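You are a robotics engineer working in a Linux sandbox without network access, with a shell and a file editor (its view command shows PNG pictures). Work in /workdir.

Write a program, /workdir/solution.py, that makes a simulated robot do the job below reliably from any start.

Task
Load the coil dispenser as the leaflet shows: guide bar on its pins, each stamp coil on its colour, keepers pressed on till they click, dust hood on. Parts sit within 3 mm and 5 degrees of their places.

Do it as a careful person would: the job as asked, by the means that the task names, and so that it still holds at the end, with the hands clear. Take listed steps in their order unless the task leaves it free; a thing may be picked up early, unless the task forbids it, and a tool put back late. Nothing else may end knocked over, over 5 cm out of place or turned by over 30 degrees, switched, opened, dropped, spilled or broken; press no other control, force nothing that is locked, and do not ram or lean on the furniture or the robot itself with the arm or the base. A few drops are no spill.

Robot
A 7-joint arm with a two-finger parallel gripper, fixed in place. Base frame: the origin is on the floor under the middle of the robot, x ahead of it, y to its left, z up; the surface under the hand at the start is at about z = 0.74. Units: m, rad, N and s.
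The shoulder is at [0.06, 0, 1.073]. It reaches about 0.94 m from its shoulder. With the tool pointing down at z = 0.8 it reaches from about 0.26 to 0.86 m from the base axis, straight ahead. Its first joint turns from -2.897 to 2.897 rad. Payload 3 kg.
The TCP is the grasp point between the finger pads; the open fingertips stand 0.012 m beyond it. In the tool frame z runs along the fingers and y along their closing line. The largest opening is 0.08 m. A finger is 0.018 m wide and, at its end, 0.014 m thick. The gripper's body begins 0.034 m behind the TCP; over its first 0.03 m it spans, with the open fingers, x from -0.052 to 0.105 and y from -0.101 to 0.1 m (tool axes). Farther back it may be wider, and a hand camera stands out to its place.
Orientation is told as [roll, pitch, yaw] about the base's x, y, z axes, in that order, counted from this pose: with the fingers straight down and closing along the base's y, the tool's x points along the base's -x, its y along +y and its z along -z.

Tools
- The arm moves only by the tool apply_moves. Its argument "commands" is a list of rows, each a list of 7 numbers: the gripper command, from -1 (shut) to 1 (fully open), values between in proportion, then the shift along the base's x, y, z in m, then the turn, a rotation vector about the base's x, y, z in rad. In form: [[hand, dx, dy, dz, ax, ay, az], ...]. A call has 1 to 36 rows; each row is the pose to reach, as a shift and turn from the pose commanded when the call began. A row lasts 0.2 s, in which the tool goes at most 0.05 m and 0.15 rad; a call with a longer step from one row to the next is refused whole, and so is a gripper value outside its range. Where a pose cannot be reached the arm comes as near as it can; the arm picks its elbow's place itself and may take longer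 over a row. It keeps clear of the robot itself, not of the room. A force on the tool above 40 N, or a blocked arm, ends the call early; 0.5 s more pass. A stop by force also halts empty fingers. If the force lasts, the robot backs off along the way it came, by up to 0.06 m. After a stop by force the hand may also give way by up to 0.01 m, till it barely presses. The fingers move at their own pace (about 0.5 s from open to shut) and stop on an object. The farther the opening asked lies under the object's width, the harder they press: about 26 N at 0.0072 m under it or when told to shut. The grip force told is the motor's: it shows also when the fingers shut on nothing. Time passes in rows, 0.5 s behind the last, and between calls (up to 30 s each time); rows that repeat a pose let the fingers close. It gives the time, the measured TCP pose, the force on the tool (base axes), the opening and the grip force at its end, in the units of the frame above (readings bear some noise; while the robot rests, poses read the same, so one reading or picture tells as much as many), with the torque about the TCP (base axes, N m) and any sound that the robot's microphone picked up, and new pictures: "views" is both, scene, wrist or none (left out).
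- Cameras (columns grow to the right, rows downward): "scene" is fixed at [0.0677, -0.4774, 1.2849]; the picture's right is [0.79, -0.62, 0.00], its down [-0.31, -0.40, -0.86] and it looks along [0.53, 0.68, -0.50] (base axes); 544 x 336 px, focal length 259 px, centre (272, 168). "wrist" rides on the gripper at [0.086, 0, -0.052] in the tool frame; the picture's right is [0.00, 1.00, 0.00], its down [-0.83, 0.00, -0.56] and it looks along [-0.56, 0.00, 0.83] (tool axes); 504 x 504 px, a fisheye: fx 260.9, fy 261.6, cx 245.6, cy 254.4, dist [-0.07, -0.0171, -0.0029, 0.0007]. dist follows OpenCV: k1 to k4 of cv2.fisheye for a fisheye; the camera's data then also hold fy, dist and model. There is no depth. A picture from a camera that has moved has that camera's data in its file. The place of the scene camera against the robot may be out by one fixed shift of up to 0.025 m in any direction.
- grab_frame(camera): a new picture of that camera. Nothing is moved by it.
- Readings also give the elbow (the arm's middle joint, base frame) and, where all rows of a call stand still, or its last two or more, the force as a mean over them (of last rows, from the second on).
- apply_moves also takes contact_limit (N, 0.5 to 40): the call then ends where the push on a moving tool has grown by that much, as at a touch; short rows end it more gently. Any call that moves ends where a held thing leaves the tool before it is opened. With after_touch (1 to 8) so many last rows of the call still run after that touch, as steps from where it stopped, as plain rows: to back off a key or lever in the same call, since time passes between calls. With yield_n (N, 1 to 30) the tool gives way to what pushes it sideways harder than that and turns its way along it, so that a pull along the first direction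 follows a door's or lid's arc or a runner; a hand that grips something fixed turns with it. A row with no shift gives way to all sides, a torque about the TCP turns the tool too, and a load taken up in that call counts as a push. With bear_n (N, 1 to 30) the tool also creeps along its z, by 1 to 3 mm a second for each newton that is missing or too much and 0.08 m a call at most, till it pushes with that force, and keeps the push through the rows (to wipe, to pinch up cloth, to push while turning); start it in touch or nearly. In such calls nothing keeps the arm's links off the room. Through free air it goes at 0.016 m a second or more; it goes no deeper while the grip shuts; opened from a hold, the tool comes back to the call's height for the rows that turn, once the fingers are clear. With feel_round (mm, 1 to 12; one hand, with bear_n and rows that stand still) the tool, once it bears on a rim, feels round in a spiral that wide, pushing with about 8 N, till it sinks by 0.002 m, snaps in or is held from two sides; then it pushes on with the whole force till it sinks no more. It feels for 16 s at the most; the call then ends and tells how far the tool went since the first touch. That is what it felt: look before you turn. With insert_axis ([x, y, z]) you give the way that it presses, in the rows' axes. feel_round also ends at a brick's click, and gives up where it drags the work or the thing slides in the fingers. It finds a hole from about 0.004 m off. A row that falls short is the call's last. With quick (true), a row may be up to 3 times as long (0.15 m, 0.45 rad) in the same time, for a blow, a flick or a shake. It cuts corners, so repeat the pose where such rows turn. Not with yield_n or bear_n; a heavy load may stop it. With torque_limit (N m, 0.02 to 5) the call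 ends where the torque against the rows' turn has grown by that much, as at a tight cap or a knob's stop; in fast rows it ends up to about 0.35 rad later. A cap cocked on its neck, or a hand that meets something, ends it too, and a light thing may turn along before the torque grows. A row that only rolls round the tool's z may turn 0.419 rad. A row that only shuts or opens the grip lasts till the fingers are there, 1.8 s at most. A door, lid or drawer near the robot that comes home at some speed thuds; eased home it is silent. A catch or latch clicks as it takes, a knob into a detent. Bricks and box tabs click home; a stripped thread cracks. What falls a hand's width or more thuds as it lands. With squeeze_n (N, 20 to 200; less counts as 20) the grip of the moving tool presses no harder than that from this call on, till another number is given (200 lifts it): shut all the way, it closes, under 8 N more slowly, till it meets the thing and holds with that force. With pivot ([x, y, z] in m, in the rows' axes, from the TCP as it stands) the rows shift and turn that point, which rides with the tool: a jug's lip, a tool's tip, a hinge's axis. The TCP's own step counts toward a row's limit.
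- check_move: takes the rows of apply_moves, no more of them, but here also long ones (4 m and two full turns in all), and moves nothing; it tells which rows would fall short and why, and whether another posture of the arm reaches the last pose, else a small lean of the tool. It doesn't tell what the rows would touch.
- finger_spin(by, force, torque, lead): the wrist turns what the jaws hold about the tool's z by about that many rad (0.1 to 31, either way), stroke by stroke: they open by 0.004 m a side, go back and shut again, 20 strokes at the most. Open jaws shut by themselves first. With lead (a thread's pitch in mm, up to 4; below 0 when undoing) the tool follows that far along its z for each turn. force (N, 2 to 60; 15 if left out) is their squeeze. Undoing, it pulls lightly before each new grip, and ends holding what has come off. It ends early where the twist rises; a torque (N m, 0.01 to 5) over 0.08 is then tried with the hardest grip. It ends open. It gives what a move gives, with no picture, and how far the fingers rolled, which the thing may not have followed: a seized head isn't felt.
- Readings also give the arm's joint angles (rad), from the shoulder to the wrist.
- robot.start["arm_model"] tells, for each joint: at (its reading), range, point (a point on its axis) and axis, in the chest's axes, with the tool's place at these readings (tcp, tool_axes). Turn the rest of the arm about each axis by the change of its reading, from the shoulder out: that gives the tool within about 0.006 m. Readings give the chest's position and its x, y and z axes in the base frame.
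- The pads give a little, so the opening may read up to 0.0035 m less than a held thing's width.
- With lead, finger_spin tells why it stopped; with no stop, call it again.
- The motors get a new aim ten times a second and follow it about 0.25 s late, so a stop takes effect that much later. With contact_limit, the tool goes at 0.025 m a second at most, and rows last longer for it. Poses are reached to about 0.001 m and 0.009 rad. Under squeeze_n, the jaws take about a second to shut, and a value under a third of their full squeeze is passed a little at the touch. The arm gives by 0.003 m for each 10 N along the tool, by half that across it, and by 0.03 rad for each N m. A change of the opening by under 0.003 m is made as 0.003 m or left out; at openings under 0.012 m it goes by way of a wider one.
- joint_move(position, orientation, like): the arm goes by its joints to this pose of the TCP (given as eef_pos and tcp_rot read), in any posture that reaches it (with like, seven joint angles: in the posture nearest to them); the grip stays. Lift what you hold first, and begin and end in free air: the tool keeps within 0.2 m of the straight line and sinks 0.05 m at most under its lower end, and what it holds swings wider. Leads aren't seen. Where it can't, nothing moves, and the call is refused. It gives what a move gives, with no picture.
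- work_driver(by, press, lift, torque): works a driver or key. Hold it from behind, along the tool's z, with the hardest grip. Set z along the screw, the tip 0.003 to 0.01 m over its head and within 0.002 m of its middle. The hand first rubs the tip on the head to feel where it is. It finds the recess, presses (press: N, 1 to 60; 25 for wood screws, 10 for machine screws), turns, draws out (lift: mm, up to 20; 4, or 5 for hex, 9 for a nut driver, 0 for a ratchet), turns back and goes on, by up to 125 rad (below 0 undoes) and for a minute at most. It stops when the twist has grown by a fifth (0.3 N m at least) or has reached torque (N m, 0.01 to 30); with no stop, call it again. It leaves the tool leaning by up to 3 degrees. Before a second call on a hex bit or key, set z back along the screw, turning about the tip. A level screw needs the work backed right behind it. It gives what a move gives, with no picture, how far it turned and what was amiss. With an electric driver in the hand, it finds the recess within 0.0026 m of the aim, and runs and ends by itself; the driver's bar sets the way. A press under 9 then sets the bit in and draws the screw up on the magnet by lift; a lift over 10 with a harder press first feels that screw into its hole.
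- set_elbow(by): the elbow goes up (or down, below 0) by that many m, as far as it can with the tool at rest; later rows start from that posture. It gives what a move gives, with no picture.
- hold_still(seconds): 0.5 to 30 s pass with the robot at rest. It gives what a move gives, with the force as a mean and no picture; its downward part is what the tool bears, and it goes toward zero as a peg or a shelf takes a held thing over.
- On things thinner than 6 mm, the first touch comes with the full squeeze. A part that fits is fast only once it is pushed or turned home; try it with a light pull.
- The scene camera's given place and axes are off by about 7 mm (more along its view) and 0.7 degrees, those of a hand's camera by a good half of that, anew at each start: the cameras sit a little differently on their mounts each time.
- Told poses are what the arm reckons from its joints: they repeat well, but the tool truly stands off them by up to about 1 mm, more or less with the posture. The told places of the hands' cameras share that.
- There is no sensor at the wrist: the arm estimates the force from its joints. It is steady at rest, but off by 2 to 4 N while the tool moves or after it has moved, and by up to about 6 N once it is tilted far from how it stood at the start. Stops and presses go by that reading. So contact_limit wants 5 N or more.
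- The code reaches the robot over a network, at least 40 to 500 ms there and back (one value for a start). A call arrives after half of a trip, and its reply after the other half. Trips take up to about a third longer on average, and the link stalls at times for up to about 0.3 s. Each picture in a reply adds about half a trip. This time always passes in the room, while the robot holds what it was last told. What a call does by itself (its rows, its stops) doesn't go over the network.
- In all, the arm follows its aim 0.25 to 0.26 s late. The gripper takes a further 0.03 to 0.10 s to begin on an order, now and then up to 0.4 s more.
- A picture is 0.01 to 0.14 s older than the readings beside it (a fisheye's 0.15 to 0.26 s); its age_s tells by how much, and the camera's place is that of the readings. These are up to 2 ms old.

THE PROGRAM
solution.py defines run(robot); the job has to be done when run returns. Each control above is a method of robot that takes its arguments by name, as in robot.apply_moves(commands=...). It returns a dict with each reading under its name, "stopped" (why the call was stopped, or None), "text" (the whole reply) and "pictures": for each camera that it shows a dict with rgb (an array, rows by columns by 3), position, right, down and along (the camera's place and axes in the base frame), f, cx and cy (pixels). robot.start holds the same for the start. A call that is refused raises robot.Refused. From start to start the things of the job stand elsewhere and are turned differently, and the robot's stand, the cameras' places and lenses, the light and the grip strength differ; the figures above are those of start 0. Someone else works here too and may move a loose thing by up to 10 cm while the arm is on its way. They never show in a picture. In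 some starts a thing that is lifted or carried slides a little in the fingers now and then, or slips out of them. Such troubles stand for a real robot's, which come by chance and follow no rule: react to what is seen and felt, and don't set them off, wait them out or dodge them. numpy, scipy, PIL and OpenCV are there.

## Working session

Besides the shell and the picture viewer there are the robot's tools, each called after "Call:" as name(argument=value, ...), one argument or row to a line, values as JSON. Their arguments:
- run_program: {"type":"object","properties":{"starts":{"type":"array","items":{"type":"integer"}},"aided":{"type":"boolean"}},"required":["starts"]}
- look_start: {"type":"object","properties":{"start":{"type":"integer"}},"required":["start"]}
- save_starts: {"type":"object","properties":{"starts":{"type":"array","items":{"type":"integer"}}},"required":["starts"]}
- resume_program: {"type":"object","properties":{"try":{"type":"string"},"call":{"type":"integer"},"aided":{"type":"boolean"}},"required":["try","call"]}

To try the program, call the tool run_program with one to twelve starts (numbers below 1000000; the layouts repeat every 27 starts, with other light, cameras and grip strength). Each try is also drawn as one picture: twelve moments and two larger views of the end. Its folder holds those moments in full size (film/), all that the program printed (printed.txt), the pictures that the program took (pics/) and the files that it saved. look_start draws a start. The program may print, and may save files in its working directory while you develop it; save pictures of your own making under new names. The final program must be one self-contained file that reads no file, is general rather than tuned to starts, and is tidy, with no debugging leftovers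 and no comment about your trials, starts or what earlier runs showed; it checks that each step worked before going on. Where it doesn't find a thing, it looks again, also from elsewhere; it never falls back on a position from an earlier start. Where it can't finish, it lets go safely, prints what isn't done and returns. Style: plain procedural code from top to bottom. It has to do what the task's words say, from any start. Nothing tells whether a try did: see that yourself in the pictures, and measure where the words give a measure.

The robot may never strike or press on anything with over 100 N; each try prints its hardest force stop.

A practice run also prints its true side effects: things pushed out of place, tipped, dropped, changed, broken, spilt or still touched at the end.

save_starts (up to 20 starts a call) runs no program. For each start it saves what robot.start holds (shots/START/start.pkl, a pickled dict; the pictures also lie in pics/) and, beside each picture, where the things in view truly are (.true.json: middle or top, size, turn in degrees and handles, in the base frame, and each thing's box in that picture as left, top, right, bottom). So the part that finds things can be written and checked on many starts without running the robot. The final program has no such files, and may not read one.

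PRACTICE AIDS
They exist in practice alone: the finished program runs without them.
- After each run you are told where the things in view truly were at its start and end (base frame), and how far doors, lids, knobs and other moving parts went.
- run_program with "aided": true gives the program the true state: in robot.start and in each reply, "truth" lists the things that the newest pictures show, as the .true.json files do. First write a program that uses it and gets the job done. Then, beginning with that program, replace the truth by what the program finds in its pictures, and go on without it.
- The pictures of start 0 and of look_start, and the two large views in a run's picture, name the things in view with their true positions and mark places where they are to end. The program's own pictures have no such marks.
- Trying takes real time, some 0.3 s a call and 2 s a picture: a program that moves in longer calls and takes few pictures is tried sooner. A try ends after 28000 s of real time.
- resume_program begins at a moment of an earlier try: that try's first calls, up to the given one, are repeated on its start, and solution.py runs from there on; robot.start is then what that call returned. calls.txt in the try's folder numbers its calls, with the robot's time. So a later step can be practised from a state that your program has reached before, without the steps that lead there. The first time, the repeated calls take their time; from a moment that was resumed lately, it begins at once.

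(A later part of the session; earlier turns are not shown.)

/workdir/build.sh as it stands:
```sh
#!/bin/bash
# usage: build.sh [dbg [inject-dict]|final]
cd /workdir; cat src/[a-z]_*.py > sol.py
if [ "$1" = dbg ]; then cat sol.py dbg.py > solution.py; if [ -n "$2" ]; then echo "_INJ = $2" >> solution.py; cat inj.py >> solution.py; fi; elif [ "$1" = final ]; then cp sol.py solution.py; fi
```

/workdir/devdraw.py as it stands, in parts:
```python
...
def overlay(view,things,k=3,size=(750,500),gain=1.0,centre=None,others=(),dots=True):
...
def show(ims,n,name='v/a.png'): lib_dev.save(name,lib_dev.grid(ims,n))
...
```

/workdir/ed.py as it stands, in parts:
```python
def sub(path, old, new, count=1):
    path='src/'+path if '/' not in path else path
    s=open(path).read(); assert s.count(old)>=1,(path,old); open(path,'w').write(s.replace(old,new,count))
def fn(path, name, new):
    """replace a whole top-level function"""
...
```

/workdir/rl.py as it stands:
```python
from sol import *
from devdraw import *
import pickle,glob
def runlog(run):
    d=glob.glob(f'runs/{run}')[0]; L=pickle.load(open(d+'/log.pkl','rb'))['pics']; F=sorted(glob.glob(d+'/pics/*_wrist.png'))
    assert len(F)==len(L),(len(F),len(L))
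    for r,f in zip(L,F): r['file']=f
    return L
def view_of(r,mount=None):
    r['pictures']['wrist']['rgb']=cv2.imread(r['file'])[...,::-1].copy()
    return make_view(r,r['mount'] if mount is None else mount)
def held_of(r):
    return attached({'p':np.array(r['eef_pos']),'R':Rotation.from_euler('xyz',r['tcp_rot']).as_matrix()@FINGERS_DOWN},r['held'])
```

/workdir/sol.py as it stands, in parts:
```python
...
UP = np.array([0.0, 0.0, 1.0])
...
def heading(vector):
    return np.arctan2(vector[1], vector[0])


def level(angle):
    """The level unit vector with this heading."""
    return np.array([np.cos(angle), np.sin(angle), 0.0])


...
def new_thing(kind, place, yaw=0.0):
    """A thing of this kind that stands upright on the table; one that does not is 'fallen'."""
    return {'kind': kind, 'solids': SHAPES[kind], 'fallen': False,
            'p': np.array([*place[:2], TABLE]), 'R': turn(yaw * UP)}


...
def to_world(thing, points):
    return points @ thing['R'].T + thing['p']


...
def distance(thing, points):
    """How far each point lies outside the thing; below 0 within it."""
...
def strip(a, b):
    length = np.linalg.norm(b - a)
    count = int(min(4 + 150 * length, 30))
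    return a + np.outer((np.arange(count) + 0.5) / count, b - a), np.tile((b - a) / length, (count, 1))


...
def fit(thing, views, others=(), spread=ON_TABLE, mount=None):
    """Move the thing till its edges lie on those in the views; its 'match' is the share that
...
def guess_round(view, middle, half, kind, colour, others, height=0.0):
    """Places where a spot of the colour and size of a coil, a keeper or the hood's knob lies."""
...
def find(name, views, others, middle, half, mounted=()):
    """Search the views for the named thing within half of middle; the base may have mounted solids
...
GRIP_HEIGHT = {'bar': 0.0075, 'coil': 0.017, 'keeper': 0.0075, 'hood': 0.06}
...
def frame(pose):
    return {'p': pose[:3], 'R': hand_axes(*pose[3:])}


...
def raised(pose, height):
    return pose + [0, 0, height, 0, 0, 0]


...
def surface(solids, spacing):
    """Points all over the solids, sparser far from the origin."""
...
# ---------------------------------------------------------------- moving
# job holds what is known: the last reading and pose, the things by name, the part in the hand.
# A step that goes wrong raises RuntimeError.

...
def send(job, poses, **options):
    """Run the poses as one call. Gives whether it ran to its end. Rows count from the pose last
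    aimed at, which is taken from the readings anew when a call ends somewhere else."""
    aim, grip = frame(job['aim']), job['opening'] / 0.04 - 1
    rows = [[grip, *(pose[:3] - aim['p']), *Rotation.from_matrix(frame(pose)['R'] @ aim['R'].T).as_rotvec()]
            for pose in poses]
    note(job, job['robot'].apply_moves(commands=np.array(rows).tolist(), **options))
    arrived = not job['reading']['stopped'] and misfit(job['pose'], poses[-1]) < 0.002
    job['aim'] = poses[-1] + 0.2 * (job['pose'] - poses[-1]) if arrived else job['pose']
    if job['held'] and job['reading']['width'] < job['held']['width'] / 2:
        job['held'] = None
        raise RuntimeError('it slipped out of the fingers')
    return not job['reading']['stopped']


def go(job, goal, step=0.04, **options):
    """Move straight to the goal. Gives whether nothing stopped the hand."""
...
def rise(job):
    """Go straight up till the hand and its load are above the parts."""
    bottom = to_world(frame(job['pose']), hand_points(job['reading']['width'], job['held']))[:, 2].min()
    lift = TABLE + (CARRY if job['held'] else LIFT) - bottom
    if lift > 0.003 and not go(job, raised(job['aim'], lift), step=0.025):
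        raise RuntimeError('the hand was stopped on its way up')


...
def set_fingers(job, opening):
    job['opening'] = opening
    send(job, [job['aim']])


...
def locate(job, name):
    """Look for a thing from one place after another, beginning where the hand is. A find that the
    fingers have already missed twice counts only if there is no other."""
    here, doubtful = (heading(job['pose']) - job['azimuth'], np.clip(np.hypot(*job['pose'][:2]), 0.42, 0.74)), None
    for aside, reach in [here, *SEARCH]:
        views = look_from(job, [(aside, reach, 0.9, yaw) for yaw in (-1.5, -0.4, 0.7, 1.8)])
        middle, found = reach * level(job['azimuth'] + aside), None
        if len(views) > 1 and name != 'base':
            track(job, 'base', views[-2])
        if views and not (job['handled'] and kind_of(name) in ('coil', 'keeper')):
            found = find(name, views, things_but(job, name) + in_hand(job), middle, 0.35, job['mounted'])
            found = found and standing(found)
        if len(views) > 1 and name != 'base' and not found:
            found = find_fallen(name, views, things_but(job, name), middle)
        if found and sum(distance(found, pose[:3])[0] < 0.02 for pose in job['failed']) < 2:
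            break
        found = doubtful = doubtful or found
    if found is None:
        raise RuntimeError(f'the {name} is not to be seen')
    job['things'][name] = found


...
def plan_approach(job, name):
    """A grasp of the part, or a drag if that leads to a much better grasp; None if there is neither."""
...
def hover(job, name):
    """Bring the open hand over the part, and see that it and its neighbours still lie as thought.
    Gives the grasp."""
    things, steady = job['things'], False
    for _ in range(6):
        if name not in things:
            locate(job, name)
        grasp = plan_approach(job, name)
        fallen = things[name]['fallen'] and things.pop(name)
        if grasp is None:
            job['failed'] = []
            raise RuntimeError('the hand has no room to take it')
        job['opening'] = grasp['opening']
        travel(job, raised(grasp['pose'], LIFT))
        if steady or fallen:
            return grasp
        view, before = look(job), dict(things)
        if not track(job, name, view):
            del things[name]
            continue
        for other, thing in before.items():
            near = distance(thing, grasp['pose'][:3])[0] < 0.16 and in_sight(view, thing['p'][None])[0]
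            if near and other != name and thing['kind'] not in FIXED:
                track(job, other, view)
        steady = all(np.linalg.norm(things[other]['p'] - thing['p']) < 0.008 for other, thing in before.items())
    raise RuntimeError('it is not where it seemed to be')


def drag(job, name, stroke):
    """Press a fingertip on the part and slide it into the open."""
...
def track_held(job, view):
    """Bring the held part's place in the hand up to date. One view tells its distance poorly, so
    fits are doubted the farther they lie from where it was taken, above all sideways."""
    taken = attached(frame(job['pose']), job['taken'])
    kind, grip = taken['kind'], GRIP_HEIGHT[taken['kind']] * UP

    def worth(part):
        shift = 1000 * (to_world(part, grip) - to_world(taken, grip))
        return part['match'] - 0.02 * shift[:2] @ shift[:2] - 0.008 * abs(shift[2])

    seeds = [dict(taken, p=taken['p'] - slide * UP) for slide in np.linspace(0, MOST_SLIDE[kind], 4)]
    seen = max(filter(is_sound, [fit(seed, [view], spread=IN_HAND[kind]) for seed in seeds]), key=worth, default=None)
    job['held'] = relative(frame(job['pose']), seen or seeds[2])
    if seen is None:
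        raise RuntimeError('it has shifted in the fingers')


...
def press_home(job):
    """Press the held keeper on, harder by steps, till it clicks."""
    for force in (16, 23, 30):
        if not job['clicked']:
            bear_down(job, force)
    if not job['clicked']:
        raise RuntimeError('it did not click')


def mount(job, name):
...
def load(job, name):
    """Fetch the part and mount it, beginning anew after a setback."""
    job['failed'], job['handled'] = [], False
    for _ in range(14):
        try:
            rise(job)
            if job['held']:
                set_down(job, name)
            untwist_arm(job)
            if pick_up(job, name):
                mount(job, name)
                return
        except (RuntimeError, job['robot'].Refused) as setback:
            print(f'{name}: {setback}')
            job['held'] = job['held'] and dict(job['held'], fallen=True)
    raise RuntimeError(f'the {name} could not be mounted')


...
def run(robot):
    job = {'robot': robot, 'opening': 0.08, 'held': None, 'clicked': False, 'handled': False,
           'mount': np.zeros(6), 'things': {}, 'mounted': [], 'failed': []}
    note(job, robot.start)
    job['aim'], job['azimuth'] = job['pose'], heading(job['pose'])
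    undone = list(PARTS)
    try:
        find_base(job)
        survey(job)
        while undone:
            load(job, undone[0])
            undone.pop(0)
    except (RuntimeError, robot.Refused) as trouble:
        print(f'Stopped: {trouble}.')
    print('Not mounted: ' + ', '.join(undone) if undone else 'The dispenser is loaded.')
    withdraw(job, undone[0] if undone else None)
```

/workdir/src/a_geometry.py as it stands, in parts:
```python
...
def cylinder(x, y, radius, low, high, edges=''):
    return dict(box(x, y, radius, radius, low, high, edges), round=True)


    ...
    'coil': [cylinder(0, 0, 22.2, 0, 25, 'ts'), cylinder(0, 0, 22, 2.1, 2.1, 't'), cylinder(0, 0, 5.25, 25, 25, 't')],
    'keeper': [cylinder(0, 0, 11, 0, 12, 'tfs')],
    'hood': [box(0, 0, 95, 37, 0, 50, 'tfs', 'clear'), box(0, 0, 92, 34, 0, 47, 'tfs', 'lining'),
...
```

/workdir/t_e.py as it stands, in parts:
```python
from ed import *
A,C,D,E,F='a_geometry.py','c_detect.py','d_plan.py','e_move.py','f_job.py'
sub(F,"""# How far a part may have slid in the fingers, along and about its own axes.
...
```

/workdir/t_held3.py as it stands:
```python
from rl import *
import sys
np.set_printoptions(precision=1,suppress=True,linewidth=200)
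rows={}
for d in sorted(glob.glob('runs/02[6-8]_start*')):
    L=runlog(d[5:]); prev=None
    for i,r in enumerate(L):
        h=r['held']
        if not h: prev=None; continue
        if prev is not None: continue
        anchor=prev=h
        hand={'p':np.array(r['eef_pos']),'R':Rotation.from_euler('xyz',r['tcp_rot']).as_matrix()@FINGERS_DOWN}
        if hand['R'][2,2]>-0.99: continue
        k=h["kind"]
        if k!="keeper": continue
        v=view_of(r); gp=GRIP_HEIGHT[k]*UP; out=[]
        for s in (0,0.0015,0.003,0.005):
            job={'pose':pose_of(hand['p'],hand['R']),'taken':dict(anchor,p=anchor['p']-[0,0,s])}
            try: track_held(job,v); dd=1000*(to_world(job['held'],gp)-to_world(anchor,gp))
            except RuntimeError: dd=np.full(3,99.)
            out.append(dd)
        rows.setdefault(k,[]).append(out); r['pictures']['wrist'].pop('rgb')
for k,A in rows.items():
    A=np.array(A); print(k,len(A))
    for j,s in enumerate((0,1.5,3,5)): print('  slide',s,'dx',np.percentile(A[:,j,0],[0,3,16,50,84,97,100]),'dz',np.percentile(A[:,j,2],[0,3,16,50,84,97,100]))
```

```bash
cd /workdir && python - <<'EOF'
from ed import *
sub('a_geometry.py',"'keeper': [cylinder(0, 0, 11, 0, 12, 'tfs')],","'keeper': [cylinder(0, 0, 11, 0, 12, 'fs'), cylinder(0, 0, 10.5, 12, 12, 't')],")
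EOF
sed -i 's/anchor=prev=h$/anchor=prev=dict(h,solids=SHAPES[h["kind"]])/' t_held3.py; ./build.sh dbg "{'coil':0.2,'keeper':0.5,'hood':0.8,'bar':0.4}"; OMP_NUM_THREADS=1 python t_held3.py | grep -A4 keeper
```

```text
keeper 88
  slide 0 dx [-1.8 -1.5 -0.9 -0.4  0.1  0.6  1.6] dz [-1.  -0.6 -0.3  0.2  0.5  1.3  1.8]
  slide 1.5 dx [-1.7 -1.3 -0.8 -0.2  0.4  1.1  2.4] dz [-1.6 -1.3 -0.8  0.2  0.6  1.2  2. ]
  slide 3 dx [-1.5 -1.1 -0.8 -0.2  0.6  1.1  2.2] dz [-2.6 -1.2 -0.7 -0.1  0.7  1.3  1.5]
  slide 5 dx [-1.5 -1.1 -0.8 -0.1  0.6  1.2  2.2] dz [-2.6 -1.3 -0.7 -0.2  0.7  1.2  1.4]
```

Call:
run_program(
  starts=[138,139,140,142,144,145],
)

```text
start 138: the program ran to its end; ended at 1060 s after 427 calls; force stops 1, the hardest at 40 N; side effects: none; picture: runs/029_start138/film.png
truly, at the start (base frame, m): coil dispenser base middle [0.69, -0.058, 0.766], turned -74.0 degrees; guide bar middle [0.792, -0.079, 0.745], turned 84.0 degrees; dust hood middle [0.713, -0.301, 0.774], turned -91.0 degrees; red stamp coil middle [0.578, -0.13, 0.752], turned -94.0 degrees; blue stamp coil middle [0.651, 0.256, 0.752], turned -11.0 degrees; green stamp coil middle [0.693, 0.18, 0.752], turned 102.0 degrees; coil keeper middle [0.591, -0.04, 0.746], turned 41.0 degrees; coil keeper middle [0.719, 0.262, 0.746], turned -46.0 degrees; coil keeper middle [0.826, 0.213, 0.746], turned -113.0 degrees
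truly, at the end (base frame, m): 
bar: it slipped out of the fingers
green coil: it slipped out of the fingers
blue keeper: it slipped out of the fingers
hood: it slipped out of the fingers
The dispenser is loaded.
calls 421 pics 99 real 829s cpu 312s

start 139: the program ran to its end; ended at 489 s after 253 calls; force stops 0; side effects: none; picture: runs/029_start139/film.png
truly, at the start (base frame, m): coil dispenser base middle [0.502, 0.317, 0.766], turned -167.0 degrees; guide bar middle [0.629, 0.461, 0.745], turned -42.0 degrees; dust hood middle [0.722, 0.248, 0.774], turned 15.0 degrees; red stamp coil middle [0.504, 0.558, 0.752], turned 149.0 degrees; blue stamp coil middle [0.46, 0.779, 0.752], turned 175.0 degrees; green stamp coil middle [0.367, 0.469, 0.752], turned -121.0 degrees; coil keeper middle [0.677, 0.506, 0.746], turned 37.0 degrees; coil keeper middle [0.437, 0.579, 0.746], turned -128.0 degrees; coil keeper middle [0.45, 0.643, 0.746], turned 21.0 degrees
truly, at the end (base frame, m): coil dispenser base middle [0.502, 0.317, 0.766], turned -167.0 degrees; guide bar middle [0.497, 0.341, 0.763], turned 13.0 degrees; dust hood middle [0.502, 0.318, 0.786], turned 13.0 degrees; red stamp coil middle [0.56, 0.323, 0.771], turned 147.0 degrees; blue stamp coil middle [0.504, 0.31, 0.771], turned 136.0 degrees; green stamp coil middle [0.447, 0.297, 0.771], turned -91.0 degrees; coil keeper middle [0.56, 0.322, 0.789], turned -26.0 degrees; coil keeper middle [0.503, 0.309, 0.789], turned -145.0 degrees; coil keeper middle [0.447, 0.296, 0.789], turned 78.0 degrees
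bar: it slipped out of the fingers
green coil: it slipped out of the fingers
green keeper: it slipped out of the fingers
The dispenser is loaded.
calls 247 pics 57 real 359s cpu 88s

start 140: the program ran to its end; ended at 411 s after 182 calls; force stops 0; side effects: none; picture: runs/029_start140/film.png
truly, at the start (base frame, m): coil dispenser base middle [0.587, -0.003, 0.766], turned 34.0 degrees; guide bar middle [0.751, 0.046, 0.745], turned 85.0 degrees; dust hood middle [0.62, -0.235, 0.774], turned 7.0 degrees; red stamp coil middle [0.712, 0.17, 0.752], turned -103.0 degrees; blue stamp coil middle [0.519, 0.304, 0.752], turned 105.0 degrees; green stamp coil middle [0.514, 0.144, 0.752], turned -57.0 degrees; coil keeper middle [0.632, 0.153, 0.746], turned 79.0 degrees; coil keeper middle [0.748, 0.333, 0.746], turned -113.0 degrees; coil keeper middle [0.841, 0.328, 0.746], turned 77.0 degrees
truly, at the end (base frame, m): coil dispenser base middle [0.587, -0.003, 0.766], turned 34.0 degrees; guide bar middle [0.601, -0.023, 0.763], turned 34.0 degrees; dust hood middle [0.709, -0.194, 0.777], turned 32.0 degrees; red stamp coil middle [0.535, -0.029, 0.771], turned -98.0 degrees; blue stamp coil middle [0.583, 0.004, 0.771], turned -5.0 degrees; green stamp coil middle [0.631, 0.036, 0.771], turned -23.0 degrees; coil keeper middle [0.583, 0.003, 0.789], turned 77.0 degrees; coil keeper middle [0.535, -0.029, 0.789], turned -138.0 degrees; coil keeper middle [0.631, 0.036, 0.789], turned 75.0 degrees; star type middle [0.605, -0.33, 0.752], turned -86.0 degrees; letter l type middle [0.665, -0.33, 0.752], turned 88.0 degrees
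blue coil: it slipped out of the fingers
hood: it slipped out of the fingers
hood: the hand has no room to take it
hood: the hand has no room to take it
hood: the hand has no room to take it
hood: the hand has no room to take it
hood: the hand has no room to take it
hood: the hand has no room to take it
hood: the hand has no room to take it
hood: the hand has no room to take it
hood: the hand has no room to take it
hood: the hand has no room to take it
hood: the hand has no room to take it
hood: the hand has no room to take it
hood: the hand has no room to take it
Stopped: the hood could not be mounted.
Not mounted: hood
calls 179 pics 42 real 329s cpu 91s

start 142: the program ran to its end; ended at 720 s after 275 calls; force stops 0; side effects: none; picture: runs/029_start142/film.png
truly, at the start (base frame, m): coil dispenser base middle [0.654, -0.095, 0.766], turned -94.0 degrees; guide bar middle [0.753, -0.061, 0.745], turned -107.0 degrees; dust hood middle [0.613, -0.285, 0.774], turned -165.0 degrees; red stamp coil middle [0.759, 0.092, 0.752], turned 155.0 degrees; blue stamp coil middle [0.501, 0.105, 0.752], turned -49.0 degrees; green stamp coil middle [0.478, -0.068, 0.752], turned 109.0 degrees; coil keeper middle [0.565, -0.135, 0.746], turned -143.0 degrees; coil keeper middle [0.697, 0.179, 0.746], turned 43.0 degrees
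truly, at the end (base frame, m): coil dispenser base middle [0.654, -0.095, 0.766], turned -94.0 degrees; guide bar middle [0.631, -0.093, 0.763], turned -94.0 degrees; dust hood middle [0.613, -0.285, 0.774], turned -165.0 degrees; red stamp coil middle [0.667, -0.038, 0.771], turned -141.0 degrees; blue stamp coil middle [0.663, -0.096, 0.771], turned -58.0 degrees; green stamp coil middle [0.658, -0.154, 0.771], turned 112.0 degrees; coil keeper middle [0.656, -0.064, 0.769], turned 156.0 degrees; coil keeper middle [0.565, -0.135, 0.746], turned -143.0 degrees; coil keeper middle [0.666, -0.038, 0.789], turned 103.0 degrees; dispenser leaflet middle [0.907, -0.079, 0.873], turned -89.0 degrees
truly, parts that move: desk lamp switch slides from 0 (shut) to 2 (open) mm: -0 at the start, -0 to -0 on the way, -0 at the end
blue coil: it slipped out of the fingers
red keeper: it slipped out of the fingers
blue keeper: it slipped out of the fingers
blue keeper: the hand has no room to take it
blue keeper: the hand has no room to take it
blue keeper: the hand has no room to take it
blue keeper: the hand has no room to take it
blue keeper: the hand has no room to take it
blue keeper: the hand has no room to take it
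blue keeper: the hand has no room to take it
blue keeper: the hand has no room to take it
blue keeper: the hand has no room to take it
blue keeper: the hand has no room to take it
blue keeper: the hand has no room to take it
Stopped: the blue keeper could not be mounted.
Not mounted: blue keeper, green keeper, hood
calls 273 pics 85 real 544s cpu 180s

start 144: the program ran to its end; ended at 5160 s after 1145 calls; force stops 1, the hardest at 40 N; side effects: none; picture: runs/029_start144/film.png
truly, at the start (base frame, m): coil dispenser base middle [0.628, 0.122, 0.766], turned 89.0 degrees; guide bar middle [0.519, 0.16, 0.745], turned -77.0 degrees; dust hood middle [0.727, -0.104, 0.774], turned -66.0 degrees; red stamp coil middle [0.597, 0.347, 0.752], turned 145.0 degrees; blue stamp coil middle [0.746, 0.305, 0.752], turned 58.0 degrees; green stamp coil middle [0.758, 0.056, 0.752], turned -65.0 degrees; coil keeper middle [0.807, 0.465, 0.746], turned -72.0 degrees; coil keeper middle [0.692, 0.391, 0.746], turned -91.0 degrees
truly, at the end (base frame, m): coil dispenser base middle [0.628, 0.122, 0.766], turned 89.0 degrees; guide bar middle [0.652, 0.122, 0.763], turned -91.0 degrees; dust hood middle [0.805, 0.07, 0.774], turned -91.0 degrees; red stamp coil middle [0.618, 0.064, 0.771], turned 142.0 degrees; blue stamp coil middle [0.62, 0.122, 0.771], turned 58.0 degrees; green stamp coil middle [0.622, 0.18, 0.771], turned -174.0 degrees; coil keeper middle [0.619, 0.064, 0.789], turned 166.0 degrees; coil keeper middle [0.621, 0.18, 0.789], turned -93.0 degrees; coil keeper middle [0.62, 0.122, 0.789], turned 147.0 degrees; star type middle [0.605, -0.23, 0.752], turned -86.0 degrees; letter l type middle [0.665, -0.23,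 0.752], turned 88.0 degrees
green coil: it slipped out of the fingers
blue keeper: it slipped out of the fingers
hood: it slipped out of the fingers
hood: the hood is not to be seen
hood: the fingers did not close on it properly
hood: the fingers did not close on it properly
hood: the fingers did not close on it properly
hood: the fingers did not close on it properly
hood: the fingers did not close on it properly
hood: the fingers did not close on it properly
hood: the fingers did not close on it properly
hood: the fingers did not close on it properly
hood: the fingers did not close on it properly
hood: the fingers did not close on it properly
hood: the fingers did not close on it properly
hood: the fingers did not close on it properly
Stopped: the hood could not be mounted.
Not mounted: hood
calls 1135 pics 422 real 9855s cpu 8020s

start 145: the program ran to its end; ended at 533 s after 265 calls; force stops 0; side effects: none; picture: runs/029_start145/film.png
truly, at the start (base frame, m): coil dispenser base middle [0.608, -0.025, 0.766], turned -162.0 degrees; guide bar middle [0.764, 0.05, 0.745], turned -75.0 degrees; dust hood middle [0.664, -0.213, 0.774], turned -133.0 degrees; red stamp coil middle [0.672, 0.133, 0.752], turned -14.0 degrees; blue stamp coil middle [0.741, 0.19, 0.752], turned -159.0 degrees; green stamp coil middle [0.49, 0.144, 0.752], turned -169.0 degrees; coil keeper middle [0.585, 0.133, 0.746], turned -1.0 degrees; coil keeper middle [0.674, 0.346, 0.746], turned 131.0 degrees; coil keeper middle [0.591, 0.31, 0.746], turned -88.0 degrees
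truly, at the end (base frame, m): coil dispenser base middle [0.608, -0.024, 0.766], turned -162.0 degrees; guide bar middle [0.6, -0.001, 0.763], turned -162.0 degrees; dust hood middle [0.607, -0.025, 0.786], turned -162.0 degrees; red stamp coil middle [0.665, -0.014, 0.771], turned 169.0 degrees; blue stamp coil middle [0.61, -0.032, 0.771], turned -142.0 degrees; green stamp coil middle [0.555, -0.05, 0.771], turned -166.0 degrees; coil keeper middle [0.555, -0.05, 0.789], turned -30.0 degrees; coil keeper middle [0.665, -0.014, 0.789], turned 137.0 degrees; coil keeper middle [0.61, -0.032, 0.789], turned -84.0 degrees; star type middle [0.605, -0.33, 0.752], turned -86.0 degrees; letter l type middle [0.665, -0.33, 0.752], turned 88.0 degrees; dispenser leaflet middle [0.915, -0.021, 0.873], turned -94.0 degrees
bar: it slipped out of the fingers
red keeper: it slipped out of the fingers
green keeper: it slipped out of the fingers
The dispenser is loaded.
calls 259 pics 62 real 440s cpu 120s
```

```bash
cd /workdir; cat > t_tmp.py <<'EOF'
from rl import *
ims=[]
for s,n in (('140',-1),('140',-3),('142',-1),('142',-2),('144',-1),('144',-6),('144',-8),('138',-1)):
    F=sorted(glob.glob(f'runs/029_start{s}/pics/*_wrist.png'),key=lambda f:int(f.split('/')[-1].split('_')[0])); im=cv2.imread(F[n])[...,::-1].copy(); cv2.putText(im,f'{s} {n}',(5,20),0,.7,(255,255,0),2); ims.append(im)
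show(ims,4)
EOF
python t_tmp.py; grep -n "the force on" runs/029_start138/log.txt | grep -v contact_limit | cut -c1-200;  grep -n "the force on" runs/029_start144/log.txt | grep -v contact_limit | cut -c1-200
```

```text
154:    #74 t216 2 rows  -> [532.1 -21.3 761.3 | -16.8 0.3 66.4] err 4.7 F[ 0.   0.2 -2. ] w35.7 stopped in row 2: the force on the tool passed its limit at 40 N (the    q3 -0.34 q5 -0.16
389:    #207 t522 1 rows  -> [619.4 63.7 795.4 | 0.0 -0.2 88.8] err 0.3 F[-3.1  0.7 -1.9] w30.9 stopped in row 1: the force on the tool passed its limit at 40 N (the    q3 0.17 q5 -0.17
```

View /workdir/v/a.png

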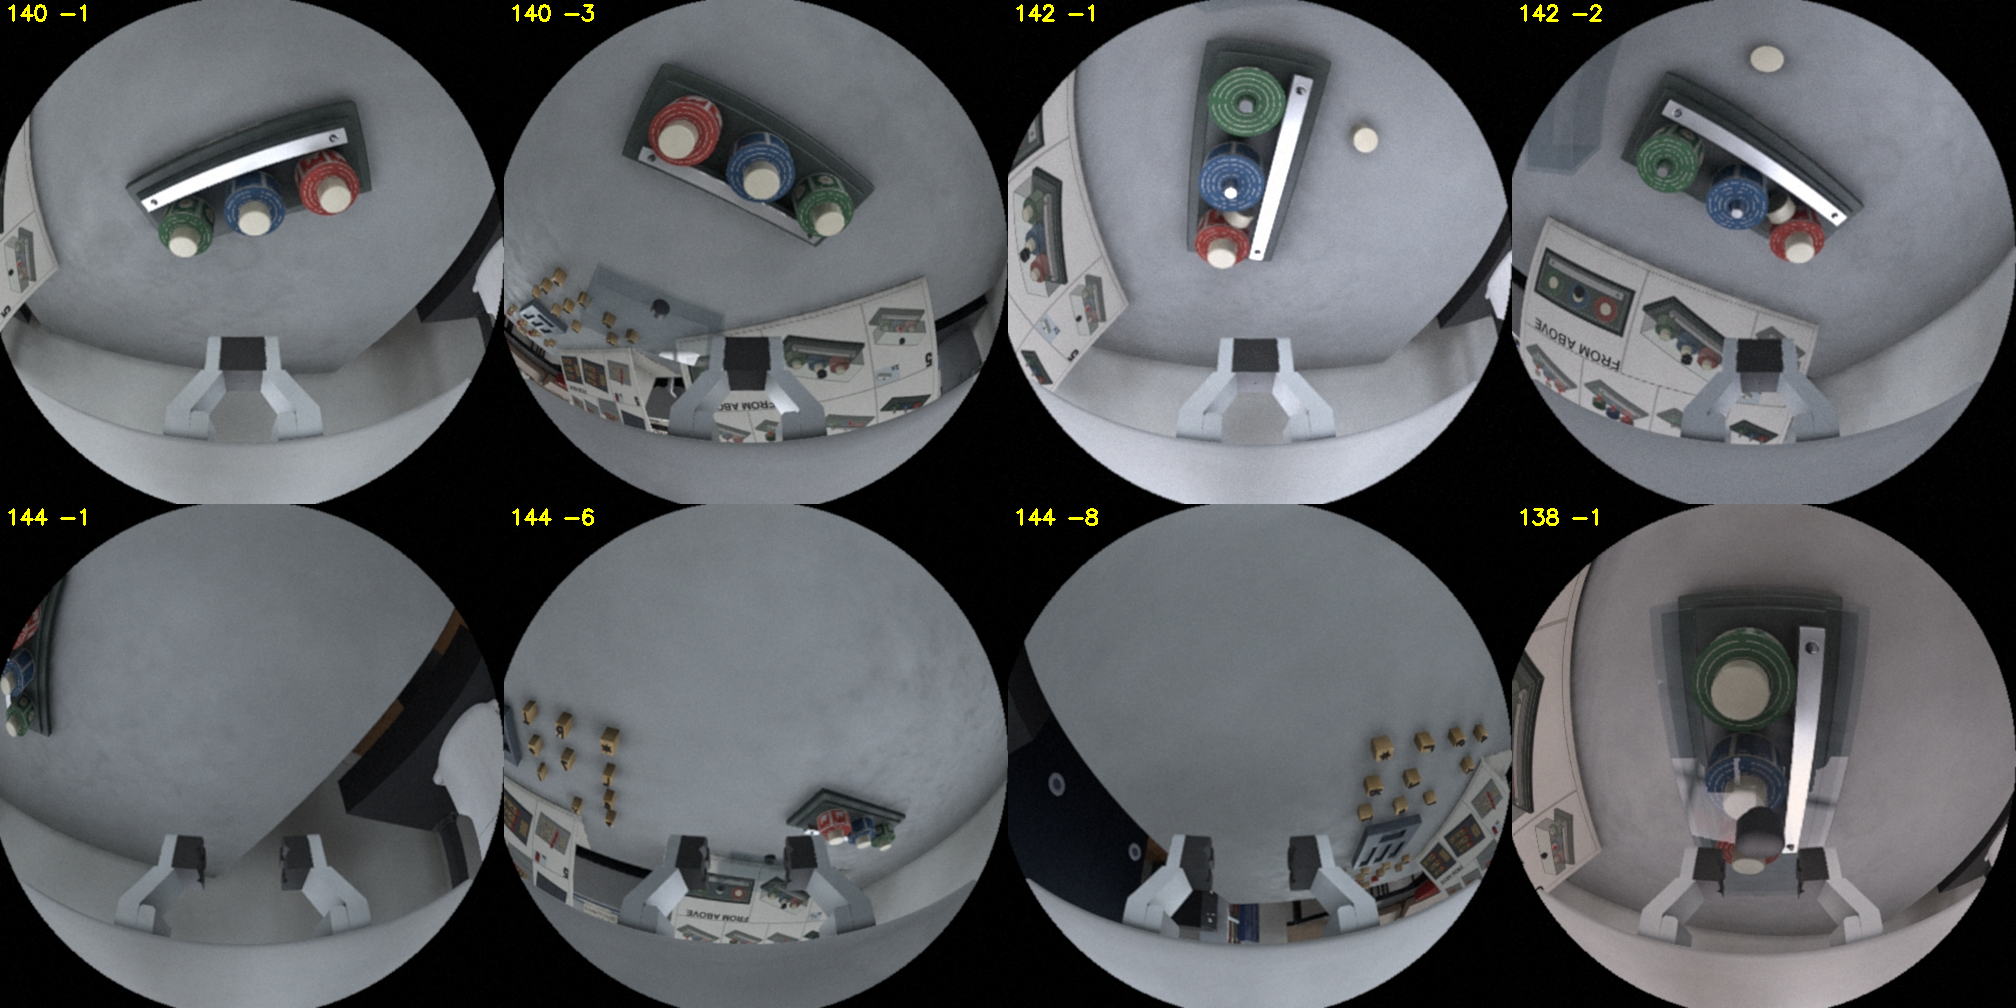

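```bash
cd /workdir && f() { sed -n "$2" runs/$1/log.txt | sed -e 's/ q3 .*//' -e "s/{'views': 'wrist'}//" -e 's/  */ /g' | cut -c1-140; }; f 029_start144 381,391p; echo; f 029_start138 149,157p; echo; n=$(grep -n "INJECTED DROP hood" runs/029_start144/log.txt | cut -d: -f1); sed -n "$n,+130p" runs/029_start144/log.txt | grep -E "find|pic[0-9]" | sed -e 's/ q3 .*//' -e "s/{'views': 'wrist'}//" -e 's/  */ /g' -e 's/err.*pic/pic/' | cut -c1-110 | head -24
```

```text
 fit keeper (619.4 59.6 802.2) yaw 89.2 m0.53 n32 s0.34 d[-4.1 0.2 -1.8] r[ 0. -0.1 0. ] 
 fit base (628.6 121.6 740.0) yaw 88.9 m0.71 n205 s0.35 d[-0. 0.2 -0. ] r[ 0. 0. -0.1] 
 plan_seat red keeper: [619.4 63.2 796.9 | -0.0 -0.2 88.9] (0.0s)
 #203 t515 1 rows -> [619.6 62.9 823.5 | -0.1 -0.2 88.7] err 0.6 F[-1.3 1.6 -3.4] w21.1 
 #204 t517 6 rows {'contact_limit': 8} -> [619.5 63.3 798.6 | -0.1 -0.2 88.7] err 3.2 F[-1.1 -0.1 -1.4] w21.1 stopped in row 6: the force on
 press_home 
 #205 t519 8 rows {'bear_n': 16} -> [619.6 63.6 795.3 | -0.2 -0.2 88.8] err 3.3 F[-8.5 -0.5 15.3] w21.1 snap 
 #206 t520 1 rows -> [619.6 63.6 795.3 | -0.2 -0.2 88.8] err 0.0 F[-4.9 -0.2 6.6] w21.1 
 #207 t522 1 rows -> [619.4 63.7 795.4 | 0.0 -0.2 88.8] err 0.3 F[-3.1 0.7 -1.9] w30.9 stopped in row 1: the force on the tool passed its li
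 #208 t523 2 rows -> [619.0 64.2 837.1 | -0.1 -0.3 88.8] err 0.6 F[-2.2 0.7 -2.6] w30.9 
load blue keeper

 #69 t209 1 rows -> [529.6 -19.1 754.0 | -0.1 -8.7 66.7] err 0.0 F[-0.6 -0.9 -0.5] w35.7 
 #70 t211 6 rows -> [529.7 -19.2 768.9 | -0.1 -8.7 66.7] err 0.2 F[-1. 0.2 -1.7] w35.7 
 #71 t212 5 rows -> [540.4 -23.6 774.6 | -17.1 -0.2 66.7] err 0.4 F[ 0.3 0.1 -2.8] w35.7 
 #72 t214 3 rows -> [540.5 -23.6 770.0 | -17.0 -0.1 66.8] err 2.2 F[-1.1 -0.8 4. ] w35.7 
 #73 t215 2 rows -> [537.1 -22.3 769.3 | -17.0 -0.2 66.8] err 2.6 F[0.5 0.2 9.7] w35.3 
 #74 t216 2 rows -> [532.1 -21.3 761.3 | -16.8 0.3 66.4] err 4.7 F[ 0. 0.2 -2. ] w35.7 stopped in row 2: the force on the tool passed its li
 #75 t218 3 rows -> [526.5 -18.0 764.2 | -17.4 0.0 66.9] err 1.2 F[ 1.7 -0.3 -2.7] w35.7 
 #76 t219 4 rows -> [526.5 -17.7 845.9 | -17.3 0.0 66.9] err 1.0 F[ 1.1 0.3 -2.1] w35.7 
 untwist_arm 

 #301 t743 1 rows -> [670.8 85.8 900.4 | 0.0 -11.5 -78.5] pic70
 #303 t746 1 rows -> [671.5 85.5 900.5 | -0.5 -11.6 -15.7] pic71
 #305 t750 1 rows -> [671.6 85.4 899.8 | 0.2 -11.4 47.4] pic72
 #307 t754 1 rows -> [671.2 85.6 900.1 | -0.1 -11.7 110.1] pic73
 find hood: None (18.6s)
 find_fallen hood: None (68.4s)
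 #310 t791 1 rows -> [706.8 136.8 899.8 | 0.0 -11.6 -74.8] pic74
 #312 t795 1 rows -> [706.6 137.0 899.9 | 0.1 -11.6 -12.2] pic75
 #314 t798 1 rows -> [706.4 137.5 899.9 | -0.2 -11.3 51.1] pic76
 #316 t802 1 rows -> [706.9 136.9 899.9 | -0.1 -11.5 114.2] pic77
 find hood: None (14.1s)
 find_fallen hood: None (79.4s)
 #319 t840 1 rows -> [599.4 320.7 899.9 | 0.0 -11.3 -57.8] pic78
 #321 t843 1 rows -> [599.9 320.4 900.1 | 0.1 -11.3 5.2] pic79
 #323 t847 1 rows -> [599.9 321.0 899.7 | -0.2 -11.6 68.3] pic80
 #325 t850 1 rows -> [600.0 321.3 900.2 | -0.0 -11.2 131.1] pic81
 find hood: None (5.3s)
 find_fallen hood: None (77.4s)
 #328 t889 1 rows -> [510.5 98.8 900.1 | 0.2 -11.5 -75.0] pic82
 #330 t892 1 rows -> [510.3 98.9 900.4 | -0.1 -11.4 -12.0] pic83
 #332 t896 1 rows -> [510.3 98.6 900.2 | 0.2 -11.6 51.0] pic84
 #334 t900 1 rows -> [510.5 99.4 899.5 | -0.2 -11.5 114.0] pic85
 find hood: None (7.5s)
 find_fallen hood: None (80.4s)
```

```bash
cd /workdir && cat > t_tmp.py <<'EOF'
import rl
from rl import *
def runlog2(run):
    d=glob.glob(f'runs/{run}')[0]; L=pickle.load(open(d+'/log.pkl','rb'))['pics']; F=sorted(glob.glob(d+'/pics/*_wrist.png'),key=lambda f:int(f.split('/')[-1].split('_')[0]))
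    print(len(F),len(L))
    for r,f in zip(L,F): r['file']=f
    return L
L=runlog2('029_start144')
hood=new_thing('hood',np.array([0.805,0.07,0]),np.radians(-91))
V=[view_of(L[i]) for i in (74,75,76,77)]; oth=[t for n,t in L[77]['things'].items() if n!='hood']
f=fit(hood,V,oth); print(f['match'],f['p'],f['points'])
for v in V:
    print([(np.round(g['p'][:2],3).tolist(),round(float(g['score']),2)) for g in guess_round(v,0.72*level(heading(np.array([.707,.137]))),0.35,'hood','black',oth)[:6]])
print('leaflet dist',distance(L[77]['things']['leaflet'],to_world(hood,surface(hood['solids'],0.005))).min())
show([overlay(v,[f],k=1,size=None,others=oth) for v in V],4)
EOF
sed -i "s/F=sorted(glob.glob(d+'\/pics\/\*_wrist.png'))/F=sorted(glob.glob(d+'\/pics\/*_wrist.png'),key=lambda f:int(f.split('\/')[-1].split('_')[0]))/" rl.py; OMP_NUM_THREADS=1 python t_tmp.py
```

```text
422 422
0.29947341378753195 [0.80853993 0.06905861 0.7400642 ] 1150
[([0.639, 0.163], 0.22), ([0.365, -0.185], 0.15), ([0.831, 0.139], 0.14), ([0.643, 0.113], 0.13)]
[([0.927, -0.153], 0.36), ([0.929, 0.379], 0.33), ([0.623, 0.153], 0.27), ([0.751, 0.095], 0.24), ([0.621, 0.101], 0.16), ([0.951, -0.213], 0.13)]
[([0.629, 0.141], 0.3), ([0.629, 0.089], 0.27), ([0.763, 0.069], 0.22)]
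[([0.651, 0.089], 0.28), ([0.651, 0.139], 0.27), ([0.389, 0.137], 0.18), ([0.649, 0.037], 0.13), ([0.787, 0.065], 0.12)]
leaflet dist -0.004689740614838622
```

View /workdir/v/a.png

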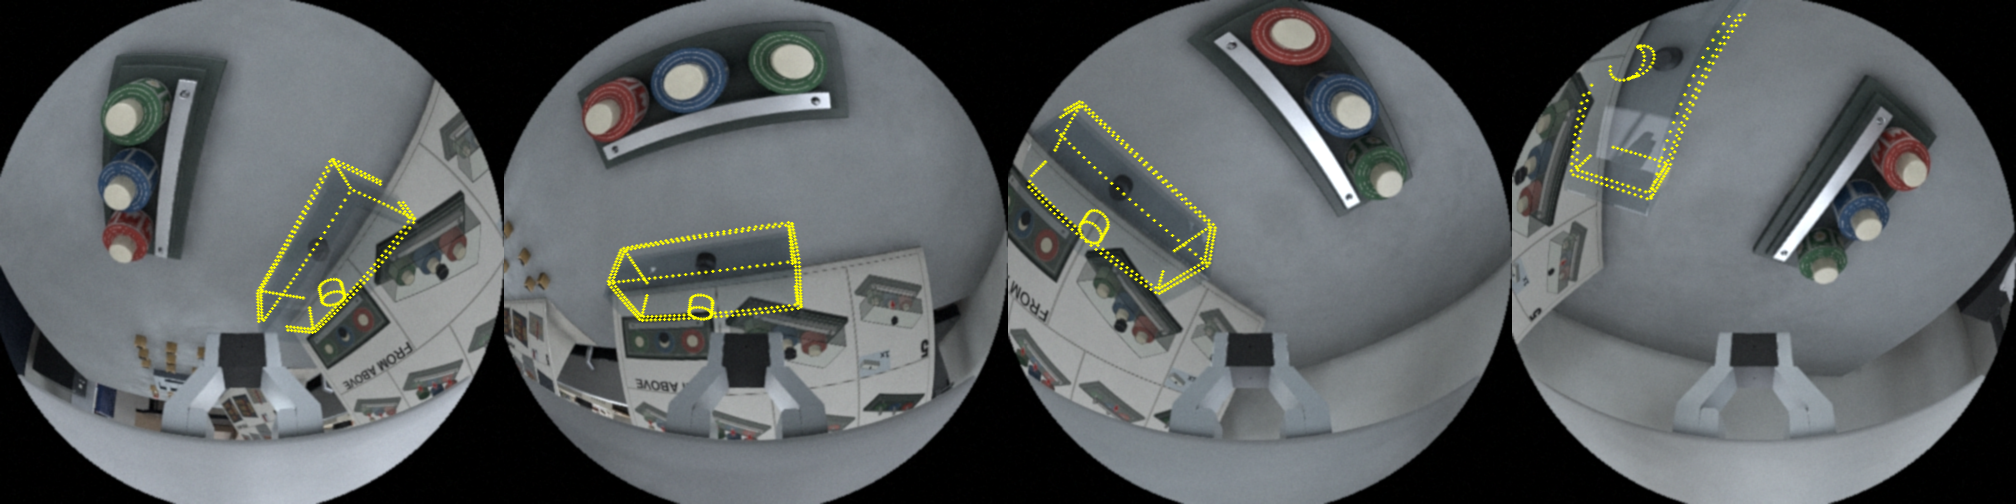

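```bash
cd /workdir && cat > t_tmp.py <<'EOF'
import re,glob
for f in sorted(glob.glob('runs/02[5-8]_start*/log.txt')):
    L=open(f).read().split('\n'); cur=None; last=-9
    for i,l in enumerate(L):
        if l.startswith('load '): cur=l[5:]
        if 'slipped' in l and i-last>4:
            last=i; nxt=[x.strip() for x in L[i:i+60] if re.match(r'\s*find(_fallen)? '+cur,x) and 'None' not in x][:1]
            print(f[5:17],cur,'|',nxt[0][:110] if nxt else None)
EOF
python t_tmp.py; n=$(grep -n "INJECTED DROP hood" runs/029_start140/log.txt | cut -d: -f1); sed -n "$n,+40p" runs/029_start140/log.txt | grep -E "find|plan_" | cut -c1-150 | head -6; grep -n "find_fallen'" dbg.py | cut -c1-250
```

```text
026_start111 red coil | find_fallen red coil: coil (564.4 -85.1 740.0) yaw 0.0 m0.76 n273 s0.00 axis [  0.   0. 100.] fallen False (10
026_start113 bar | find bar: bar (731.3 46.3 740.1) yaw 85.5 m0.87 n502 s0.64 (4.5s)
026_start113 bar | find_fallen bar: bar (722.8 56.5 741.1) yaw 82.6 m0.77 n383 s0.56 axis [22.2 -2.2 97.5] fallen True (9.1s)
026_start113 blue keeper | find_fallen blue keeper: keeper (749.5 329.5 740.0) yaw 0.8 m0.86 n146 s0.00 axis [  0.   0. 100.] fallen Fals
026_start114 hood | find hood: hood (656.9 -195.3 739.5) yaw 152.8 m0.62 n1488 s0.28 (14.5s)
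026_start124 bar | find_fallen bar: bar (467.2 569.7 754.4) yaw 148.1 m0.85 n325 s0.50 axis [-13.1  11.4  98.5] fallen True (9.1s
026_start124 bar | find_fallen bar: bar (462.5 575.5 753.7) yaw 140.9 m0.80 n351 s0.53 axis [-5.8 18.  98.2] fallen True (9.3s)
027_start119 blue coil | find_fallen blue coil: coil (738.1 83.2 740.0) yaw 0.0 m0.80 n276 s0.00 axis [  0.   0. 100.] fallen False (9.
027_start119 blue coil | find_fallen blue coil: coil (737.1 83.6 740.0) yaw -0.0 m0.79 n281 s0.00 axis [  0.   0. 100.] fallen False (8
027_start120 red coil | find_fallen red coil: coil (671.6 96.2 740.0) yaw -0.0 m0.78 n283 s0.00 axis [  0.   0. 100.] fallen False (7.
027_start120 green coil | find_fallen green coil: coil (678.8 -97.5 740.0) yaw -0.1 m0.79 n284 s0.00 axis [  0.   0. 100.] fallen False 
027_start120 hood | find hood: hood (616.1 -169.6 739.7) yaw 126.9 m0.74 n1380 s0.35 (6.1s)
027_start120 hood | find hood: hood (623.5 -165.2 739.4) yaw 129.0 m0.72 n1511 s0.29 (4.4s)
027_start121 green coil | find_fallen green coil: coil (261.3 474.6 740.0) yaw 0.0 m0.81 n279 s0.00 axis [  0.   0. 100.] fallen False (
027_start121 blue keeper | find_fallen blue keeper: keeper (507.2 666.0 740.0) yaw 0.2 m0.84 n196 s0.00 axis [  0.   0. 100.] fallen Fals
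027_start125 red coil | find_fallen red coil: coil (696.5 179.3 740.0) yaw -0.0 m0.77 n281 s0.00 axis [  0.   0. 100.] fallen False (6
027_start125 red coil | find_fallen red coil: coil (690.4 177.2 740.0) yaw 0.0 m0.79 n289 s0.00 axis [  0.   0. 100.] fallen False (7.
028_start129 red coil | find_fallen red coil: coil (430.1 605.7 740.0) yaw 0.0 m0.78 n281 s0.00 axis [  0.   0. 100.] fallen False (10
028_start129 green coil | find_fallen green coil: coil (328.9 669.7 740.0) yaw 0.0 m0.77 n211 s0.00 axis [  0.   0. 100.] fallen False (
028_start135 red coil | find_fallen red coil: coil (699.8 245.8 740.0) yaw -0.0 m0.78 n210 s0.00 axis [  0.   0. 100.] fallen False (8
028_start151 bar | find bar: bar (373.4 577.3 740.2) yaw 82.1 m0.87 n497 s0.63 (4.1s)
      find hood: hood (945.1 -367.2 740.1) yaw 38.1 m0.57 n378 s0.24 (16.2s)
    plan_grasp : None (0.1s)
    plan_drag : None (0.6s)
    plan_grasp : None (0.1s)
    plan_drag : None (0.7s)
    plan_grasp : None (0.1s)
61:_wrap('find_fallen', True, lambda o, *a: _ts(o) + ' axis %s fallen %s' % (100 * o['R'][:, 2], o['fallen']))
```

```bash
cd /workdir && cat > t_e.py <<'EOF'
from ed import *
A,C,D,E,F='a_geometry.py','c_detect.py','d_plan.py','e_move.py','f_job.py'
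sub(F,"""    \"\"\"Look for a thing from one place after another, beginning where the hand is. A find that the
    fingers have already missed twice counts only if there is no other.\"\"\"""",
"""    \"\"\"Look for a thing from one place after another, beginning where the hand is. A find where two
    attempts have already failed counts only if there is no other.\"\"\"""")
sub(F,"""        middle, found = reach * level(job['azimuth'] + aside), None
""","""        middle, found = reach * level(job['azimuth'] + aside), None
        job['searches'] += 1
""")
sub(F,"""sum(distance(found, pose[:3])[0] < 0.02 for pose in job['failed']) < 2""","""sum(distance(found, place)[0] < 0.02 for place in job['misses']) < 2""")
sub(F,"""        grasp = plan_approach(job, name)
        fallen = things[name]['fallen'] and things.pop(name)
        if grasp is None:
            job['failed'] = []
            raise RuntimeError('the hand has no room to take it')
""","""        grasp = plan_approach(job, name)
        if grasp is None:
            job['failed'] = []
            job['misses'].append(things.pop(name)['p'])
            raise RuntimeError('the hand has no room to take it')
        fallen = things[name]['fallen'] and things.pop(name)
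""")
fn(F,'pick_up','''
def grip(job, grasp):
    """Go down round the part and shut the fingers on it."""
    go(job, grasp['pose'], step=0.005, contact_limit=9)
    if job['pose'][2] - grasp['pose'][2] > 0.003:
        trouble = 'the hand met something on its way down'
    else:
        set_fingers(job, 0)
        if abs(job['reading']['width'] + 0.001 - grasp['held']['width']) < 0.003:
            return
        trouble = 'the fingers did not close on it properly'
        set_fingers(job, grasp['opening'])
    job['failed'].append(grasp['pose'])
    job['misses'].append(grasp['pose'][:3])
    raise RuntimeError(trouble)


def pick_up(job, name):
    """Take the part and lift it. Gives whether the grasp will do for mounting it."""
    grasp = hover(job, name)
    if 'shift' in grasp:
        drag(job, name, grasp)
        return False
    grip(job, grasp)
    edgewise = name == 'bar' and job['reading']['width'] < 0.0101
    job['held'] = job['taken'] = dict(grasp['held'], edgewise=edgewise)
    job['handled'] = True
    job['things'].pop(name, None)
    rise(job)
    return grasp['final'] and not edgewise
''')
sub(F,"""    kind, grip = taken['kind'], GRIP_HEIGHT[taken['kind']] * UP
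""","""    kind, waist = taken['kind'], GRIP_HEIGHT[taken['kind']] * UP
""")
sub(F,"(to_world(part, grip) - to_world(taken, grip))","(to_world(part, waist) - to_world(taken, waist))")
sub(E,"""    aim, grip = frame(job['aim']), job['opening'] / 0.04 - 1
    rows = [[grip, """,
"""    aim, jaws = frame(job['aim']), job['opening'] / 0.04 - 1
    rows = [[jaws, """)
sub(F,"""    \"\"\"Press the held keeper on, harder by steps, till it clicks.\"\"\"""","""    \"\"\"Press the held keeper on, harder by steps, till it clicks; then take the load off it.\"\"\"""")
sub(F,"""        raise RuntimeError('it did not click')
""","""        raise RuntimeError('it did not click')
    go(job, raised(job['pose'], 0.0015))
""")
sub(F,"""    job['failed'], job['handled'] = [], False
    for _ in range(14):
        try:""","""    job.update(failed=[], misses=[], searches=0, handled=False)
    for _ in range(14):
        if job['searches'] > 20:
            break
        try:""")
sub(F,"""    job = {'robot': robot, 'opening': 0.08, 'held': None, 'clicked': False, 'handled': False,
           'mount': np.zeros(6), 'things': {}, 'mounted': [], 'failed': []}""",
"""    job = {'robot': robot, 'opening': 0.08, 'mount': np.zeros(6), 'things': {}, 'mounted': [], 'held': None,
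           'clicked': False, 'handled': False, 'failed': [], 'misses': [], 'searches': 0}""")
sub(E,"""# job holds what is known: the last reading and pose, the things by name, the part in the hand.
# A step that goes wrong raises RuntimeError.""",
"""# job holds what is known: the last reading and pose, the things by name, the solids mounted on the
# base, the part in the hand, and for the part in work its failed grasps and the places of misses.
# A step that goes wrong raises RuntimeError.""")
EOF
python t_e.py && ./build.sh dbg && python -c "import solution" && awk 'length>120' sol.py; grep -n "^def .*(" sol.py | awk '{print $2}' | cut -d'(' -f1 | sort | uniq -d
```

```text
(no output)
```

```bash
cd /workdir && cat exp_tip.py; sed -n 68,73p runs/029_start138/calls.txt | cut -c1-160; sed -n 143,150p runs/029_start138/log.txt | cut -c1-140
```

```text
def run(robot):
    job = {'robot': robot, 'opening': 0.0, 'held': None, 'clicked': False, 'mount': np.zeros(6), 'things': {}, 'mounted': [], 'failed': []}
    note(job, robot.start); job['aim'] = job['pose']
    print(np.round(job['pose'], 4), job['reading']['width'])
    start = job['pose'].copy(); start[3:5] = 0
    set_fingers(job, 0.036)
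    across = frame(start)['R'][:, 1]; edge = np.r_[start[:2], TABLE + 0.012] + 0.005 * across
    axes = hand_axes(ROLL, 0, start[5])
    def stand(forward, up):
        return pose_of(edge + (forward - COVER) * across + up * UP - axes @ [0, 0.018, 0.012], axes)
    go(job, raised(start, 0.015)); go(job, stand(0, 0.006))
    for f, u in STROKE:
        go(job, stand(f, u), step=0.002); print(f, u, np.round(job['reading']['contact_force'], 1), np.round(1000 * (job['pose'] - stand(f, u))[:3], 1))
    go(job, raised(job['aim'], 0.03)); send(job, [job['aim']], views='wrist')
68 203.9 s apply_moves
69 207.8 s apply_moves
70 208.9 s apply_moves
71 210.8 s apply_moves
72 212.5 s apply_moves
73 213.8 s apply_moves
    #65 t199 1 rows  -> [574.8 -13.1 757.6 | -0.0 0.2 145.0] err 0.3 F[ 0.8 -1.4  0.5] w9.8    q3 0.41 q5 -0.62
    #66 t200 3 rows  -> [574.0 -13.6 826.0 | 0.0 0.0 144.9] err 0.9 F[-1.1 -0.9 -2.7] w9.8    q3 0.56 q5 -0.46
  set_down bar
    plan_set_down : [529.7 -19.1 754.2 | 0.0 -8.7 66.7] (0.9s)
    #67 t204 12 rows  -> [530.1 -19.2 825.2 | -0.0 -8.8 67.1] err 1.2 F[ 0.6 -0.4 -1.9] w9.8    q3 0.50 q5 0.02
    #68 t208 16 rows {'contact_limit': 8} -> [529.6 -19.1 754.0 | -0.1 -8.7 66.7] err 9.3 F[-0.6 -0.8 -0.1] w9.8 stopped in row 16: the forc
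    #69 t209 1 rows  -> [529.6 -19.1 754.0 | -0.1 -8.7 66.7] err 0.0 F[-0.6 -0.9 -0.5] w35.7    q3 0.34 q5 -0.09
    #70 t211 6 rows  -> [529.7 -19.2 768.9 | -0.1 -8.7 66.7] err 0.2 F[-1.   0.2 -1.7] w35.7    q3 0.37 q5 -0.08
```

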